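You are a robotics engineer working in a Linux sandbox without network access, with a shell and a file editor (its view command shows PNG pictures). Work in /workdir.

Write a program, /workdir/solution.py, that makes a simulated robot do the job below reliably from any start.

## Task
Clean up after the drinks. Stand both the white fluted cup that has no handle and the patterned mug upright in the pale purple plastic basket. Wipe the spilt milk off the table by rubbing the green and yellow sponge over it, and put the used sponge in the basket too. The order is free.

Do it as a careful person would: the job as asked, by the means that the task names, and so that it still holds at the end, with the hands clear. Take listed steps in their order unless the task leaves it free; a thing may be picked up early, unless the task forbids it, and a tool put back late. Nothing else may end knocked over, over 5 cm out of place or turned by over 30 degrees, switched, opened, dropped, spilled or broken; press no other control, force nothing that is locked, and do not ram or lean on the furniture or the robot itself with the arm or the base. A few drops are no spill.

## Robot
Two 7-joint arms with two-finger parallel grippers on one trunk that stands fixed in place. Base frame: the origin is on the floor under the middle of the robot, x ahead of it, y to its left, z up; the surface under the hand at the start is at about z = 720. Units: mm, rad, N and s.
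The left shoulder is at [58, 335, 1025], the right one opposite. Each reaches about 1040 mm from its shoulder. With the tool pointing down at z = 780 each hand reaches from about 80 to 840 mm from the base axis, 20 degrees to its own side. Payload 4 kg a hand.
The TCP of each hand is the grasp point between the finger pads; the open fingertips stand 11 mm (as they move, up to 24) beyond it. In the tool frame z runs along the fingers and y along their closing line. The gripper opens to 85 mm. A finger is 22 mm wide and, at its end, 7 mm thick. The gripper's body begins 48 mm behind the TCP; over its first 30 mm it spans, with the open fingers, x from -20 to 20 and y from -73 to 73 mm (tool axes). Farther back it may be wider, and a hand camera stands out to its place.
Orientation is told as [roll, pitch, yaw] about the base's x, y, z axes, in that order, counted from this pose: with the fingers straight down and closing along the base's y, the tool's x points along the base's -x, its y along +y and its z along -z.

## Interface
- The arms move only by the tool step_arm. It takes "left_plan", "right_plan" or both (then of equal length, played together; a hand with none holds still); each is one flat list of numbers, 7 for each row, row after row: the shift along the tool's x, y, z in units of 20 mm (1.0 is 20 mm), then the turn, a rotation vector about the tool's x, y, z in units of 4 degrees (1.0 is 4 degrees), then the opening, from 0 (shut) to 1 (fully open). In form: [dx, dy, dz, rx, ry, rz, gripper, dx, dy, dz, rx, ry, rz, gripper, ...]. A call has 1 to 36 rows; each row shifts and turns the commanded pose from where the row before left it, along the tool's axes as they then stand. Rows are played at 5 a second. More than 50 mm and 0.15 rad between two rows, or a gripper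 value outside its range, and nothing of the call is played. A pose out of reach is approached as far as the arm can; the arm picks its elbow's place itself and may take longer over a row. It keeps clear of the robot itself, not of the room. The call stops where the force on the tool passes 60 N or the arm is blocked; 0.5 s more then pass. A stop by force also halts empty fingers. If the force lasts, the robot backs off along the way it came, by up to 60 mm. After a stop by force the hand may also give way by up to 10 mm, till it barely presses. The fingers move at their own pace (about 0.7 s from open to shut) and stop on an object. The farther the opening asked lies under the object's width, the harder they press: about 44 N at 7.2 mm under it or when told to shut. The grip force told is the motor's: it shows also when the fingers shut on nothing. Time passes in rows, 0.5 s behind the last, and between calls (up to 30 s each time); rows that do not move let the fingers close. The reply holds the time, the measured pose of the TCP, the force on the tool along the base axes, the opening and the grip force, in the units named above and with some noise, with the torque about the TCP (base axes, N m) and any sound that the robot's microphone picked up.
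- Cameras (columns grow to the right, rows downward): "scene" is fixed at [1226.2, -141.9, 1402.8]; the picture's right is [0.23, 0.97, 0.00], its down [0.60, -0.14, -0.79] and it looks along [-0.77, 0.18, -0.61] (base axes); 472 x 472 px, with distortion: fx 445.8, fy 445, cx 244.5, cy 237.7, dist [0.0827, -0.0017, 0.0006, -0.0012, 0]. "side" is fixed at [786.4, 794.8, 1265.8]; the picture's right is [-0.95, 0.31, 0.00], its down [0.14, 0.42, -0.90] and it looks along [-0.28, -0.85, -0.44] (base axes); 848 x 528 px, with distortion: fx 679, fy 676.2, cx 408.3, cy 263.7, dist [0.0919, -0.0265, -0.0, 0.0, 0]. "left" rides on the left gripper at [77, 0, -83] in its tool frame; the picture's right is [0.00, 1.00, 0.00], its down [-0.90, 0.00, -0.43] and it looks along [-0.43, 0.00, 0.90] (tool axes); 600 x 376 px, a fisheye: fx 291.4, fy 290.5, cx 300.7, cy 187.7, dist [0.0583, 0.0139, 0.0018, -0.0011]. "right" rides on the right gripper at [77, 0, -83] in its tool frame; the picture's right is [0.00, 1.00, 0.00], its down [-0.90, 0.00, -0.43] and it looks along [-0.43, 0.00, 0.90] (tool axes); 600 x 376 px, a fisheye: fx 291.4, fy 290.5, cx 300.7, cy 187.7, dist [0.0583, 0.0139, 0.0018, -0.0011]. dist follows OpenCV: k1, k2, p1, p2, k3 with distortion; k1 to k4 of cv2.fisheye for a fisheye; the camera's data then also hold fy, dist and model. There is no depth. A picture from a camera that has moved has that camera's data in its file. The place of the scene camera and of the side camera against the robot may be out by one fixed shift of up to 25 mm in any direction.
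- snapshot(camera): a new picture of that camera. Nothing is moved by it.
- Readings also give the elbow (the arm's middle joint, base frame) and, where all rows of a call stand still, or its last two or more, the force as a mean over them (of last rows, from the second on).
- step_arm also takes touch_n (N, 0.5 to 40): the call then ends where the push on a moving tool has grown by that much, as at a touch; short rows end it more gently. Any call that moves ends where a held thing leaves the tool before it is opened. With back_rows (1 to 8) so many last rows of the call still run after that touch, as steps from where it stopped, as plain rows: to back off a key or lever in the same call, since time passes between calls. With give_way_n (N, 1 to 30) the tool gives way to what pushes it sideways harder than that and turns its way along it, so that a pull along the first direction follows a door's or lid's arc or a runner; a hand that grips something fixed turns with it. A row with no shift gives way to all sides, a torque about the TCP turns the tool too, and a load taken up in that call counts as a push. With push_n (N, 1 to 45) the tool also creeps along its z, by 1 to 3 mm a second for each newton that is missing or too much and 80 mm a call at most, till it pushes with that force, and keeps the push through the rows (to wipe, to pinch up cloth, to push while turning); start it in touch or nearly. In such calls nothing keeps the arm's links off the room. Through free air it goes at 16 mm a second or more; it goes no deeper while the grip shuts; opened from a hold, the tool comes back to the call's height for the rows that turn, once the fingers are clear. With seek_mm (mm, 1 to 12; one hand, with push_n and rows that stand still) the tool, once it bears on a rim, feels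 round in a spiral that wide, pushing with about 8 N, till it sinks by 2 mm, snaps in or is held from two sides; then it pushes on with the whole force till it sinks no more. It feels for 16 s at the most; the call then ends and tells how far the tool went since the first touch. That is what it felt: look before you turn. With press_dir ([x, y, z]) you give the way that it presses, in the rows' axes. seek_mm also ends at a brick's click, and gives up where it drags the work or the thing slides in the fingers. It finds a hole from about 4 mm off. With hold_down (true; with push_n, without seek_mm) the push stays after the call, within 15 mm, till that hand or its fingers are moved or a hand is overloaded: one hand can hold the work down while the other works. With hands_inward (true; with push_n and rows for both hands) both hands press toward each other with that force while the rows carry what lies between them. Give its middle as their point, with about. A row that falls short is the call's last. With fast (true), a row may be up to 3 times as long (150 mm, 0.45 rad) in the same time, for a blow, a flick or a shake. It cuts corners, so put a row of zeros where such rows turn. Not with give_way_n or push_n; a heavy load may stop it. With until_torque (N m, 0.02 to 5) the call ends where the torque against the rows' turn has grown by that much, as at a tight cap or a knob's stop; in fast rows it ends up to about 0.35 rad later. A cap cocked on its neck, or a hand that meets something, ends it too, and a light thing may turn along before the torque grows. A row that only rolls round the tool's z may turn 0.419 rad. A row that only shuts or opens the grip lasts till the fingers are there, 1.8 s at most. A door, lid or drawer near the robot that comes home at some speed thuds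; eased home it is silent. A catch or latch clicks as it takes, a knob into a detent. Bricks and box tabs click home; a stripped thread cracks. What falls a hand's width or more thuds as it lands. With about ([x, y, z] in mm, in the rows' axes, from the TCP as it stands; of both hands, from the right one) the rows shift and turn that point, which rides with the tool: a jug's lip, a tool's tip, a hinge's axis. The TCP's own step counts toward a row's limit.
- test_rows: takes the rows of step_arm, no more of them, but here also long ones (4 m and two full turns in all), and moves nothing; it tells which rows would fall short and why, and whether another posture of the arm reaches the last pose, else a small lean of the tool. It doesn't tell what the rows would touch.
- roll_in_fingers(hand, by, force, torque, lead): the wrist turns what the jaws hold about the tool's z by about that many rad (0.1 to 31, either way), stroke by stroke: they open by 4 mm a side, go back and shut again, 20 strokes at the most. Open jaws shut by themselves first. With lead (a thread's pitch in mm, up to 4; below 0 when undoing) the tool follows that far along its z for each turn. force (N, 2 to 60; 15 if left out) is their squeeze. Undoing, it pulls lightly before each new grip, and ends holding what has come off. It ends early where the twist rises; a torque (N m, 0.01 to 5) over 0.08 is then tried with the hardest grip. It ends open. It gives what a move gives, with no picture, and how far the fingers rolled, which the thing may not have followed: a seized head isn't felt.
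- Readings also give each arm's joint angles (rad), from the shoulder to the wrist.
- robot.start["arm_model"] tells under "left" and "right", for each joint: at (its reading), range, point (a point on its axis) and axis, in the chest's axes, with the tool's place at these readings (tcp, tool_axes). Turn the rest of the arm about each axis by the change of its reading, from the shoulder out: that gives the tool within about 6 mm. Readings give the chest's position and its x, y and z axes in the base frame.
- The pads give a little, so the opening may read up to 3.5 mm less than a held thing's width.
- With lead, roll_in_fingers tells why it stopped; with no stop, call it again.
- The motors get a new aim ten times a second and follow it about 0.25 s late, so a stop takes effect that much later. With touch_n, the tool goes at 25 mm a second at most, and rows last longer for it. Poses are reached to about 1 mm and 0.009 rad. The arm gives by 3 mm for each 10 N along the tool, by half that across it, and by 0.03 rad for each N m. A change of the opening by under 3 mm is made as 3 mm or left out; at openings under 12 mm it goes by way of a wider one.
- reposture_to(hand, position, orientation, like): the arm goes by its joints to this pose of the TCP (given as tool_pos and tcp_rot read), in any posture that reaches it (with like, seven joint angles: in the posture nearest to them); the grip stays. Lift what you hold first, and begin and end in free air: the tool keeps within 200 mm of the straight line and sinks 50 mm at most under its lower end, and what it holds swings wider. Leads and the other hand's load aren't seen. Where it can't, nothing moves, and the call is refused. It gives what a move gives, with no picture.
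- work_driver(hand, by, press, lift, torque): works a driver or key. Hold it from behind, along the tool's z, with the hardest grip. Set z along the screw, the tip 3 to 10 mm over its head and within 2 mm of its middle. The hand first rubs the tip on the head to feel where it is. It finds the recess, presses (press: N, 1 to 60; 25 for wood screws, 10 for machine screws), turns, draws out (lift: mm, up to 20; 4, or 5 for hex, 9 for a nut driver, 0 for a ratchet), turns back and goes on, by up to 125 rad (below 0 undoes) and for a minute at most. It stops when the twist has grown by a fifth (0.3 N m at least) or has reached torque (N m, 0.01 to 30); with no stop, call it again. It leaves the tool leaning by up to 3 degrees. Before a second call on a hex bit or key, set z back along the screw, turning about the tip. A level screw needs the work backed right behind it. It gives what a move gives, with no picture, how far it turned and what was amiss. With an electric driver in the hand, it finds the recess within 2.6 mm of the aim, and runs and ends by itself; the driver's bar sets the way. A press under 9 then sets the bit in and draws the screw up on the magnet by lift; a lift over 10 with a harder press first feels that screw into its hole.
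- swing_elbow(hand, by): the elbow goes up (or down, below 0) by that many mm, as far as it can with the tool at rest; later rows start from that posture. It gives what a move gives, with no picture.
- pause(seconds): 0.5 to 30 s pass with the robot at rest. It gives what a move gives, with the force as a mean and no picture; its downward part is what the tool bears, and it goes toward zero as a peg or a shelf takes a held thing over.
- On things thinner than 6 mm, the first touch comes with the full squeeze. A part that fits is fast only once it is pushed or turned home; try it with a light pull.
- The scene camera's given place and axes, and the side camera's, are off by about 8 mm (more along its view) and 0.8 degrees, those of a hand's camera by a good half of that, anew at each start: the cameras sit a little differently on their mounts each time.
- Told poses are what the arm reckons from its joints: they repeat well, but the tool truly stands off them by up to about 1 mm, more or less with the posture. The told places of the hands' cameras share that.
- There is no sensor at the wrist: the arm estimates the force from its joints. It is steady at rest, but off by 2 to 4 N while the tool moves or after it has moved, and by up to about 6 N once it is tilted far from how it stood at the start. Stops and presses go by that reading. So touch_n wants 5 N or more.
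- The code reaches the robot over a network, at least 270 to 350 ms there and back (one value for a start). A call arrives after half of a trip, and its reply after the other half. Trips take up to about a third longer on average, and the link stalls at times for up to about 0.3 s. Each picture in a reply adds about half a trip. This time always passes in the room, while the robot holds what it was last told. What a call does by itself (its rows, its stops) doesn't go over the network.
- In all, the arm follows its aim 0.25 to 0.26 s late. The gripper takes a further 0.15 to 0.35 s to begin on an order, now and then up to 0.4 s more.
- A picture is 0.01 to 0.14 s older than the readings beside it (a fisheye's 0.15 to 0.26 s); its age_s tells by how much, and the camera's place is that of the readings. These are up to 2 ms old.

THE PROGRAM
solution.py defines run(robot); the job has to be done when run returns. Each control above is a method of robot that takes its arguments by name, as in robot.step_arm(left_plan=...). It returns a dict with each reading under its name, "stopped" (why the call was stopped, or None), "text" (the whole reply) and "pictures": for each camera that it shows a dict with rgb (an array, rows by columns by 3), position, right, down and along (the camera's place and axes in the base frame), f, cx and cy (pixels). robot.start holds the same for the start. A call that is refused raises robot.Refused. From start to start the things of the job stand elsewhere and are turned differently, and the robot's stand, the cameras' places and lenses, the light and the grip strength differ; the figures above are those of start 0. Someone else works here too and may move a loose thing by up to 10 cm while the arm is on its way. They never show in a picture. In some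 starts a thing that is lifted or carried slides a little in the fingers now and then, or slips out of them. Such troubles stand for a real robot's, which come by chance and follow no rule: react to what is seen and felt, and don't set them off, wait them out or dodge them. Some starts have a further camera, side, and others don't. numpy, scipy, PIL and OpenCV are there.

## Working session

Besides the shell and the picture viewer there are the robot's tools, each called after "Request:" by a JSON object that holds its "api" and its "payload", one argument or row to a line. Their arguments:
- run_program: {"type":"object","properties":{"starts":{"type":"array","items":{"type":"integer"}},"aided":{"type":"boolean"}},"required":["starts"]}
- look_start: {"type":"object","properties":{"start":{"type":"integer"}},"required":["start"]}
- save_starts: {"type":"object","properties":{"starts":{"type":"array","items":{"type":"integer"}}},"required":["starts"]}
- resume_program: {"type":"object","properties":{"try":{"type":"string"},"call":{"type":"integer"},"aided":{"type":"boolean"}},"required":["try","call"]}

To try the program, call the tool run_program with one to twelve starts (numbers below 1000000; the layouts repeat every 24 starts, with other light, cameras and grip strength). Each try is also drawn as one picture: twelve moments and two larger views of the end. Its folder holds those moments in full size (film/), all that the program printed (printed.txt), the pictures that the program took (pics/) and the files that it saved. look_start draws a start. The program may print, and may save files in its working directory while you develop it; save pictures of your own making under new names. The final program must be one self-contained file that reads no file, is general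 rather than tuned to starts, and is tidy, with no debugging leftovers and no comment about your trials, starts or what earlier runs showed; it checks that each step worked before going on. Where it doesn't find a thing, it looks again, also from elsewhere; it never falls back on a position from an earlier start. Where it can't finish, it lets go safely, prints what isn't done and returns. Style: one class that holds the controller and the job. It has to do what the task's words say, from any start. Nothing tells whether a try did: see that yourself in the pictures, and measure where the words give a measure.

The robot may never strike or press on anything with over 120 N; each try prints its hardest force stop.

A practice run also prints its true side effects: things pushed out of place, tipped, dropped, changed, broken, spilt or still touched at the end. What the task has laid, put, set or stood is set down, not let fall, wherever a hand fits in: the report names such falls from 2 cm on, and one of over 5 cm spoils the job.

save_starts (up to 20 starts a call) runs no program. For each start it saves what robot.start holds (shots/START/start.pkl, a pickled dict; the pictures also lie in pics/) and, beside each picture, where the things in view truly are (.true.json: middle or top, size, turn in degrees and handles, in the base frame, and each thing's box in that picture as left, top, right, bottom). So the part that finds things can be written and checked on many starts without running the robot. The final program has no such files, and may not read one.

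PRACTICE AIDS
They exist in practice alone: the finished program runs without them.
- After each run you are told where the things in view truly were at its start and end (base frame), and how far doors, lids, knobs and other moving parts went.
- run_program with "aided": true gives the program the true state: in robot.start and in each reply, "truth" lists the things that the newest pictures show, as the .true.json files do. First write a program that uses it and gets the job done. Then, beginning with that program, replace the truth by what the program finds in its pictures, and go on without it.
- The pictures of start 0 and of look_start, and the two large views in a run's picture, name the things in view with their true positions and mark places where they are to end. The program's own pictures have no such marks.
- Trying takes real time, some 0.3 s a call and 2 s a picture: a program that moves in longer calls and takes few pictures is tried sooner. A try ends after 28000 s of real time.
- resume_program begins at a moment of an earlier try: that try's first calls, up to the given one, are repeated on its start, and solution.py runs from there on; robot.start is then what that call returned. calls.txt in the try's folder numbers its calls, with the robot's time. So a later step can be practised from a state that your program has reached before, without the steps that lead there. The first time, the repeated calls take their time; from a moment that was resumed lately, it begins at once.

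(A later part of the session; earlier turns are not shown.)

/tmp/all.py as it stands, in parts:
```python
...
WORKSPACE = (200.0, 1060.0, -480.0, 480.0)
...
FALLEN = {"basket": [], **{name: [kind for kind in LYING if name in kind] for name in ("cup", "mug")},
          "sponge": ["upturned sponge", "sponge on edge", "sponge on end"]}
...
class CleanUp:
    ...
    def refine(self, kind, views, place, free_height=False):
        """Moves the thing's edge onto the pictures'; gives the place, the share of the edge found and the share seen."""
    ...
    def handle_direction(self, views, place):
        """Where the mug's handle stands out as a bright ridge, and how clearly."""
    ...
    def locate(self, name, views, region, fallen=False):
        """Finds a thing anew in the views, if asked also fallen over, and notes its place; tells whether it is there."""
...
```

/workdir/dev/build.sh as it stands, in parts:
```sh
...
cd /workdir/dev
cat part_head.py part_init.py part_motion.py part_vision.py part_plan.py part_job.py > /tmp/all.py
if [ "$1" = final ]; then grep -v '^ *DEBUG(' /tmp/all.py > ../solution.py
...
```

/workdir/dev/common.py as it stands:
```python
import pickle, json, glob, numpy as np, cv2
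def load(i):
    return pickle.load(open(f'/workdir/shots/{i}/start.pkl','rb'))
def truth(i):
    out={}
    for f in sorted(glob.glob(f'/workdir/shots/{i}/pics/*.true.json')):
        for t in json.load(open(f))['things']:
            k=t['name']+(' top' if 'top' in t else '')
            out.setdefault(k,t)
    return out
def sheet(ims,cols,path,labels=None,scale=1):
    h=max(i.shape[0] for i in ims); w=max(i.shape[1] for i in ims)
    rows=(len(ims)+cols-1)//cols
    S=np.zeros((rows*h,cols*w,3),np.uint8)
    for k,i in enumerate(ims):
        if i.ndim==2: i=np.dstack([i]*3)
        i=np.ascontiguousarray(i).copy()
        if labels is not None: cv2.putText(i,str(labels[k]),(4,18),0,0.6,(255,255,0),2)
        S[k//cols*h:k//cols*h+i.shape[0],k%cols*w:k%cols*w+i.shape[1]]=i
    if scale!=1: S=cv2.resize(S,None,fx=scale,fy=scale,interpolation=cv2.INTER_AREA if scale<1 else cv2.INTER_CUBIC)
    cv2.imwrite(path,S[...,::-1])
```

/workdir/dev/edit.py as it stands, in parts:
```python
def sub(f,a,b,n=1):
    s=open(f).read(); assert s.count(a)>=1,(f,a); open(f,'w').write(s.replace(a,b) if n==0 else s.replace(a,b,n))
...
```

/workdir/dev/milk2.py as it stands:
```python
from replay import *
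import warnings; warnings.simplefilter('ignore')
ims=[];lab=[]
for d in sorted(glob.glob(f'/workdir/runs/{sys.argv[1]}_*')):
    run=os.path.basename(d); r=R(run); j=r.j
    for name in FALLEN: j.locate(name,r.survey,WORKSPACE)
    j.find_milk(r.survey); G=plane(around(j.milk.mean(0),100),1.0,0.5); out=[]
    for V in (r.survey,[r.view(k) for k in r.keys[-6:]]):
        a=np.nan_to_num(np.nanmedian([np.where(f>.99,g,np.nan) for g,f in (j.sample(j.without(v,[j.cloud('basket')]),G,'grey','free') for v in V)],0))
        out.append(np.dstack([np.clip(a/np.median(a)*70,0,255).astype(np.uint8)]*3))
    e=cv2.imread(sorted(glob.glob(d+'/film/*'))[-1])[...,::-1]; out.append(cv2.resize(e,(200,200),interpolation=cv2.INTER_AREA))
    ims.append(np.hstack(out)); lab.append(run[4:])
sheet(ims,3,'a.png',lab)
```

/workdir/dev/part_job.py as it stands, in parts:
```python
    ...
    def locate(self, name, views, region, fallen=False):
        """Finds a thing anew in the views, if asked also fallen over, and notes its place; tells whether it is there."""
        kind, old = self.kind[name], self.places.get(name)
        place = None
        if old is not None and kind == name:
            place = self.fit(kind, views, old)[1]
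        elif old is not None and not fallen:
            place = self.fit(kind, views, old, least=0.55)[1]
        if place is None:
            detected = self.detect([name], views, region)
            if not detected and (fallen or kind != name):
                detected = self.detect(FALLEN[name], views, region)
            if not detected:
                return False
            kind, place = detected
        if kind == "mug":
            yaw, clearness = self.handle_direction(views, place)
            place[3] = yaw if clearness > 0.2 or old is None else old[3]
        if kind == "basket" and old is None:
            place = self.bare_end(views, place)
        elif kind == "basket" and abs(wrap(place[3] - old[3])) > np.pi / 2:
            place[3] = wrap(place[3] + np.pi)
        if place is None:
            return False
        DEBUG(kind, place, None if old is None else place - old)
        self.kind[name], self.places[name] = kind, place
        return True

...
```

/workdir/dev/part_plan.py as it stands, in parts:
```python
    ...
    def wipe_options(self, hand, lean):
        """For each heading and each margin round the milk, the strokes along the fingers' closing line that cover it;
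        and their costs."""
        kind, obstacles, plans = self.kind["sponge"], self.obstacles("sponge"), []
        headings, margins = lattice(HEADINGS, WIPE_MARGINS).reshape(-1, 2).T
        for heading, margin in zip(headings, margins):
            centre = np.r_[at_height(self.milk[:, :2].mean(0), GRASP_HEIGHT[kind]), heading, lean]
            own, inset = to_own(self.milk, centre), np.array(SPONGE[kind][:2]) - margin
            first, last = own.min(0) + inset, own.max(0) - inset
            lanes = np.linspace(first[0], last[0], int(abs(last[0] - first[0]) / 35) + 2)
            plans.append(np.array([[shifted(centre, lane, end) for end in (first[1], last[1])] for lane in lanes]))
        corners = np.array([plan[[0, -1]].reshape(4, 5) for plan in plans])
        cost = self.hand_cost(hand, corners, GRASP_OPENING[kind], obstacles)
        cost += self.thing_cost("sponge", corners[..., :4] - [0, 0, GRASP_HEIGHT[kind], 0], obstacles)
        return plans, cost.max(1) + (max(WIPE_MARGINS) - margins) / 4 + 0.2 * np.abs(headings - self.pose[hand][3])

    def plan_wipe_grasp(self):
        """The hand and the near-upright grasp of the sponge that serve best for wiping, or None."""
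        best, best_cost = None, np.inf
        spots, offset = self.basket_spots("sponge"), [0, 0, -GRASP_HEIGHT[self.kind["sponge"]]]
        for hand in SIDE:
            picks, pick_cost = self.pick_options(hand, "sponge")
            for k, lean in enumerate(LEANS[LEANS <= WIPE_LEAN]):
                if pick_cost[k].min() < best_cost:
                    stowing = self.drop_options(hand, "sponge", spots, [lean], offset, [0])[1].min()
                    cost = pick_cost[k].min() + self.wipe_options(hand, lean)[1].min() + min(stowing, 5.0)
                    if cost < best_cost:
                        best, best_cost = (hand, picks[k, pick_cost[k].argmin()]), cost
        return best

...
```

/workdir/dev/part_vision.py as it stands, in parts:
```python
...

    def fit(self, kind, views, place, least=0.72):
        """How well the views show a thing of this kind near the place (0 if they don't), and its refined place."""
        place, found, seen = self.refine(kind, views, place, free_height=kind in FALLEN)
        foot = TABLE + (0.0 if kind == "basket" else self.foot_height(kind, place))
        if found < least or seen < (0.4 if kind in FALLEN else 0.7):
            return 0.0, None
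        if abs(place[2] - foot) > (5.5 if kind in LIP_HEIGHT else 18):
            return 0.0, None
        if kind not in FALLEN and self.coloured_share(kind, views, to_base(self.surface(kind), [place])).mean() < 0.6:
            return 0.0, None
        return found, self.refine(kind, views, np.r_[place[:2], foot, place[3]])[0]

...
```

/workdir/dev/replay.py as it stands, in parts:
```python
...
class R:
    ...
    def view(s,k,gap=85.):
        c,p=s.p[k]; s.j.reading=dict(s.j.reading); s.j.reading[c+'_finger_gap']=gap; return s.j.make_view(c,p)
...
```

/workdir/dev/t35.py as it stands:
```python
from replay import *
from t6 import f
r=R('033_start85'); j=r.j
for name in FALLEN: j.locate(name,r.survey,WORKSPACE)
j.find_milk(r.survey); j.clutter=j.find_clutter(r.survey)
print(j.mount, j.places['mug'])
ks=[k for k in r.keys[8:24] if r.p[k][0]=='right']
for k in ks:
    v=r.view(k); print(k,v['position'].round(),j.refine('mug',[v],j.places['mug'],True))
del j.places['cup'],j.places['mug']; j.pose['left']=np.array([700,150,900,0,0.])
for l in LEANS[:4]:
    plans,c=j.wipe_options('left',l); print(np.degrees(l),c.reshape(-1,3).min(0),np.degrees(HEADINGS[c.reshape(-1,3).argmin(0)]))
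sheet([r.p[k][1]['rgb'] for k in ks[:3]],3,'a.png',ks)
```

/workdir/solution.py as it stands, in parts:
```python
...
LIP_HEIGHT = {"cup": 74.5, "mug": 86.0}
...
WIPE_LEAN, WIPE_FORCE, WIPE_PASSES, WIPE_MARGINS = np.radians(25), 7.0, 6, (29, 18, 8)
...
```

View /workdir/dev/a.png

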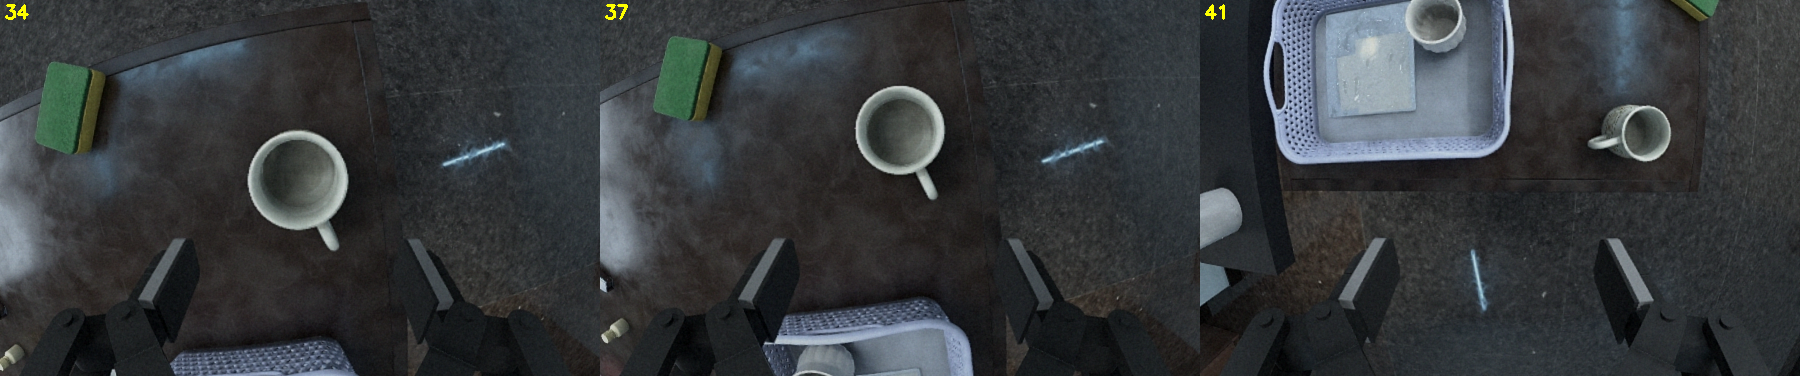

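```bash
cd /workdir/dev; cat > t36.py <<'E'
from replay import *
for d in sorted(glob.glob(f'/workdir/runs/{sys.argv[1]}_*')):
    run=os.path.basename(d); r=R(run); j=r.j; o=[]
    for name in FALLEN: j.locate(name,r.survey,WORKSPACE)
    first=dict(j.places); last=[r.view(k) for k in r.keys[-6:]]
    for n in('cup','mug'):
        P=first[n]; s='%s sv %.1f h%.2f near'%(n,j.refine(n,r.survey,P,True)[0][2]-720,j.handle_direction(r.survey,P+[0,0,(n=='cup')*0,0])[1]); c=0
        for k in r.keys[8:30]:
            p=r.p[k][1]
            if np.linalg.norm(p['position'][:2]-P[:2])<110 and p['position'][2]<1050 and c<2:
                v=r.view(k); q,fd,se=j.refine(n,[v],P,True)
                if fd>.7: s+=' %.1f(h%.2f)'%(q[2]-720,j.handle_direction([v],P)[1]); c+=1
        j.places.pop(n)
        if j.locate(n,last,WORKSPACE): P=j.places[n]; s+=' end %.1f h%.2f'%(j.refine(n,last,P,True)[0][2]-P[2],j.handle_direction(last,P)[1])
        o.append(s)
    print(run[-2:],*o,sep=' | ',flush=True)
E
(python t36.py 029 > /tmp/o1.txt & python t36.py 033 > /tmp/o2.txt; wait); cat /tmp/o1.txt /tmp/o2.txt
```

```text
64 | cup sv 0.1 h0.05 near -0.1(h0.09) -0.6(h0.25) end -1.0 h-0.01 | mug sv 0.5 h0.26 near -1.5(h0.07) -1.9(h0.08)
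65 | cup sv 0.1 h-0.01 near -0.6(h0.44) -1.3(h0.02) end 0.3 h-0.01 | mug sv 0.5 h0.53 near -2.7(h0.80) -1.2(h0.69) end -1.7 h0.34
66 | cup sv -0.5 h-0.02 near 2.1(h0.25) 1.3(h0.24) end 1.1 h-0.01 | mug sv 0.5 h0.33 near -1.8(h0.60) -1.4(h0.04) end 1.2 h0.14
67 | cup sv -0.3 h-0.01 near -1.0(h0.04) -0.4(h0.04) end -0.7 h-0.02 | mug sv -0.0 h0.38 near -2.1(h0.79) -2.7(h0.06) end 0.2 h0.13
68 | cup sv 0.3 h0.01 near -1.1(h0.05) end 2.5 h0.01 | mug sv 1.1 h0.36 near end -0.1 h0.07
69 | cup sv -0.2 h0.01 near -0.2(h0.07) -1.2(h0.11) end -0.9 h-0.00 | mug sv -0.3 h0.38 near -3.2(h0.79) -2.5(h0.18) end -0.6 h0.15
70 | cup sv -0.4 h0.00 near 0.2(h0.11) -0.6(h0.12) end -0.0 h0.00 | mug sv -0.1 h0.32 near -2.6(h0.82) end 0.5 h0.25
71 | cup sv 1.1 h-0.00 near 0.5(h0.09) -0.9(h0.03) end -1.2 h0.01 | mug sv -0.6 h0.43 near -2.0(h0.74) -0.8(h0.25) end -0.5 h0.36
72 | cup sv 0.2 h0.01 near -0.1(h0.21) -0.3(h0.03) end 0.3 h-0.00 | mug sv 0.6 h0.40 near -1.5(h0.80) -1.7(h0.78) end 0.5 h0.07
73 | cup sv 0.9 h-0.02 near -0.6(h0.09) -0.4(h0.03) end -0.8 h0.00 | mug sv 1.2 h0.28 near -1.8(h0.83) -3.0(h0.02) end -1.1 h0.14
74 | cup sv -0.7 h-0.00 near -0.9(h0.03) -0.9(h0.02) end -0.9 h0.00 | mug sv 0.3 h0.47 near -3.5(h0.79) -2.2(h0.77) end -0.6 h0.24
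75 | cup sv -0.4 h-0.01 near -1.6(h0.07) -0.8(h0.04) end -0.5 h-0.00 | mug sv -0.9 h0.45 near -1.0(h0.78) -2.0(h0.52) end 0.6 h0.06
76 | cup sv 1.0 h-0.00 near 0.5(h0.08) -0.1(h0.04) end -0.9 h-0.02 | mug sv -0.1 h0.32 near -1.1(h0.60) -2.4(h0.72) end -1.2 h0.32
77 | cup sv -0.7 h-0.01 near -0.7(h0.09) -1.3(h0.04) end -2.4 h-0.01 | mug sv -1.1 h0.47 near -2.9(h0.76) -1.6(h0.67) end -2.1 h0.20
78 | cup sv 0.1 h-0.02 near 0.7(h0.06) -0.5(h0.10) end -0.5 h-0.00 | mug sv 0.4 h0.34 near -2.1(h0.82) -0.4(h0.28) end 1.3 h0.13
79 | cup sv -0.2 h-0.01 near -0.2(h0.05) -0.0(h0.07) end -1.1 h-0.01 | mug sv -0.4 h0.37 near -2.0(h0.79) -1.4(h0.83) end -0.7 h0.05
80 | cup sv 0.1 h-0.03 near 0.7(h0.08) -0.8(h0.08) end -0.6 h0.00 | mug sv 0.5 h0.28 near -2.2(h0.82) -0.8(h0.49) end -0.3 h0.12
81 | cup sv 0.2 h-0.02 near -0.7(h0.04) -0.7(h0.02) end -0.6 h-0.02 | mug sv 0.6 h0.31 near -4.0(h0.81) -4.0(h0.75) end -0.2 h0.14
82 | cup sv -0.2 h-0.01 near -1.3(h0.02) end -0.2 h-0.00 | mug sv 0.2 h0.19 near -3.6(h0.77) -2.5(h0.78) end 0.7 h0.18
83 | cup sv 0.3 h-0.01 near 0.8(h0.03) 0.1(h0.05) end -0.5 h0.02 | mug sv 0.8 h0.41 near -1.9(h0.75) -1.0(h0.56) end -0.0 h0.20
84 | cup sv -0.4 h0.01 near -0.1(h0.06) -0.2(h0.17) end -1.8 h0.08 | mug sv 0.3 h0.44 near -1.4(h0.05) -3.6(h0.77) end -1.2 h0.27
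85 | cup sv -0.9 h-0.02 near -0.8(h0.36) 0.5(h0.11) end -0.0 h-0.00 | mug sv 1.7 h0.38 near -5.6(h0.83) -5.8(h0.83) end 0.9 h0.13
86 | cup sv -0.4 h-0.02 near 1.2(h0.02) 0.2(h0.04) end -1.0 h0.01 | mug sv -0.7 h0.36 near 0.2(h0.76) end -0.2 h0.16
87 | cup sv 0.5 h-0.01 near 1.4(h0.04) 0.4(h0.10) end 0.5 h-0.01 | mug sv 1.1 h0.37 near 0.2(h0.75) 1.3(h0.59) end 1.4 h0.12
```

```bash
cd /workdir/dev; python - <<'E'
from edit import *
def one(f,a,b):
    assert open(f).read().count(a)==1,(f,a,open(f).read().count(a)); sub(f,a,b)
one('part_vision.py','''    def fit(self, kind, views, place, least=0.72):
        """How well the views show a thing of this kind near the place (0 if they don't), and its refined place."""''',
'''    def fit(self, kind, views, place, least=0.72, lip_leeway=5.5):
        """How well the views show a thing of this kind near the place (0 if they don't), and its refined place.
        The lip's height tells the cup from the mug."""''')
one('part_vision.py','(5.5 if kind in LIP_HEIGHT else 18)','(lip_leeway if kind in LIP_HEIGHT else 18)')
one('part_job.py','self.fit(kind, views, old)[1]','self.fit(kind, views, old, lip_leeway=10.0)[1]')
one('part_plan.py','''        return plans, cost.max(1) + (max(WIPE_MARGINS) - margins) / 4 + 0.2''','''        scant = ((max(WIPE_MARGINS) - margins) / 8.5) ** 2
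        return plans, cost.max(1) + scant + 0.2''')
one('part_plan.py','min(stowing, 5.0)','min(stowing, 4.0)')
E
./build.sh final; python t6.py > /tmp/t6_new3.txt; diff <(sed 's/ [0-9]*s$//' /tmp/t6_new2.txt) <(sed 's/ [0-9]*s$//' /tmp/t6_new3.txt) | cut -c1-260; grep -c "NONE\|NODROP" /tmp/t6_new3.txt /tmp/t6_old.txt; python t35.py | tail -4; cd ..; awk 'length>125' solution.py | wc -l; grep -c DEBUG solution.py; cp solution.py dev/final_v3.py; cp dev/part_*.py dev/bak4/; md5sum solution.py
```

```text
24c24
< 23 cup l(666 -288 h-50 l36)(709 173 h-100 l36) c2.3 mug l(452 304 h10 l0)(709 275 h60 l0) c0.3 sp l(311 -8 h-106 l24)(834 204 h-10 l24) c0.7
---
> 23 cup l(666 -288 h-50 l36)(709 173 h-100 l36) c2.3 mug l(452 304 h10 l0)(709 275 h60 l0) c0.3 sp r(311 -8 h86 l0)NODROP
/tmp/t6_new3.txt:2
/tmp/t6_old.txt:1
0.0 [3.8 2.5 6.4] [90. 90. 80.]
8.0 [3.6 2.5 6.5] [-90. -90. -80.]
16.0 [3.7 2.8 6.7] [-90. -90. -80.]
24.000000000000004 [4.1 3.2 7.1] [-90. -90. -90.]
0
0
2d76106441cb48785696b155d2428709  solution.py
```

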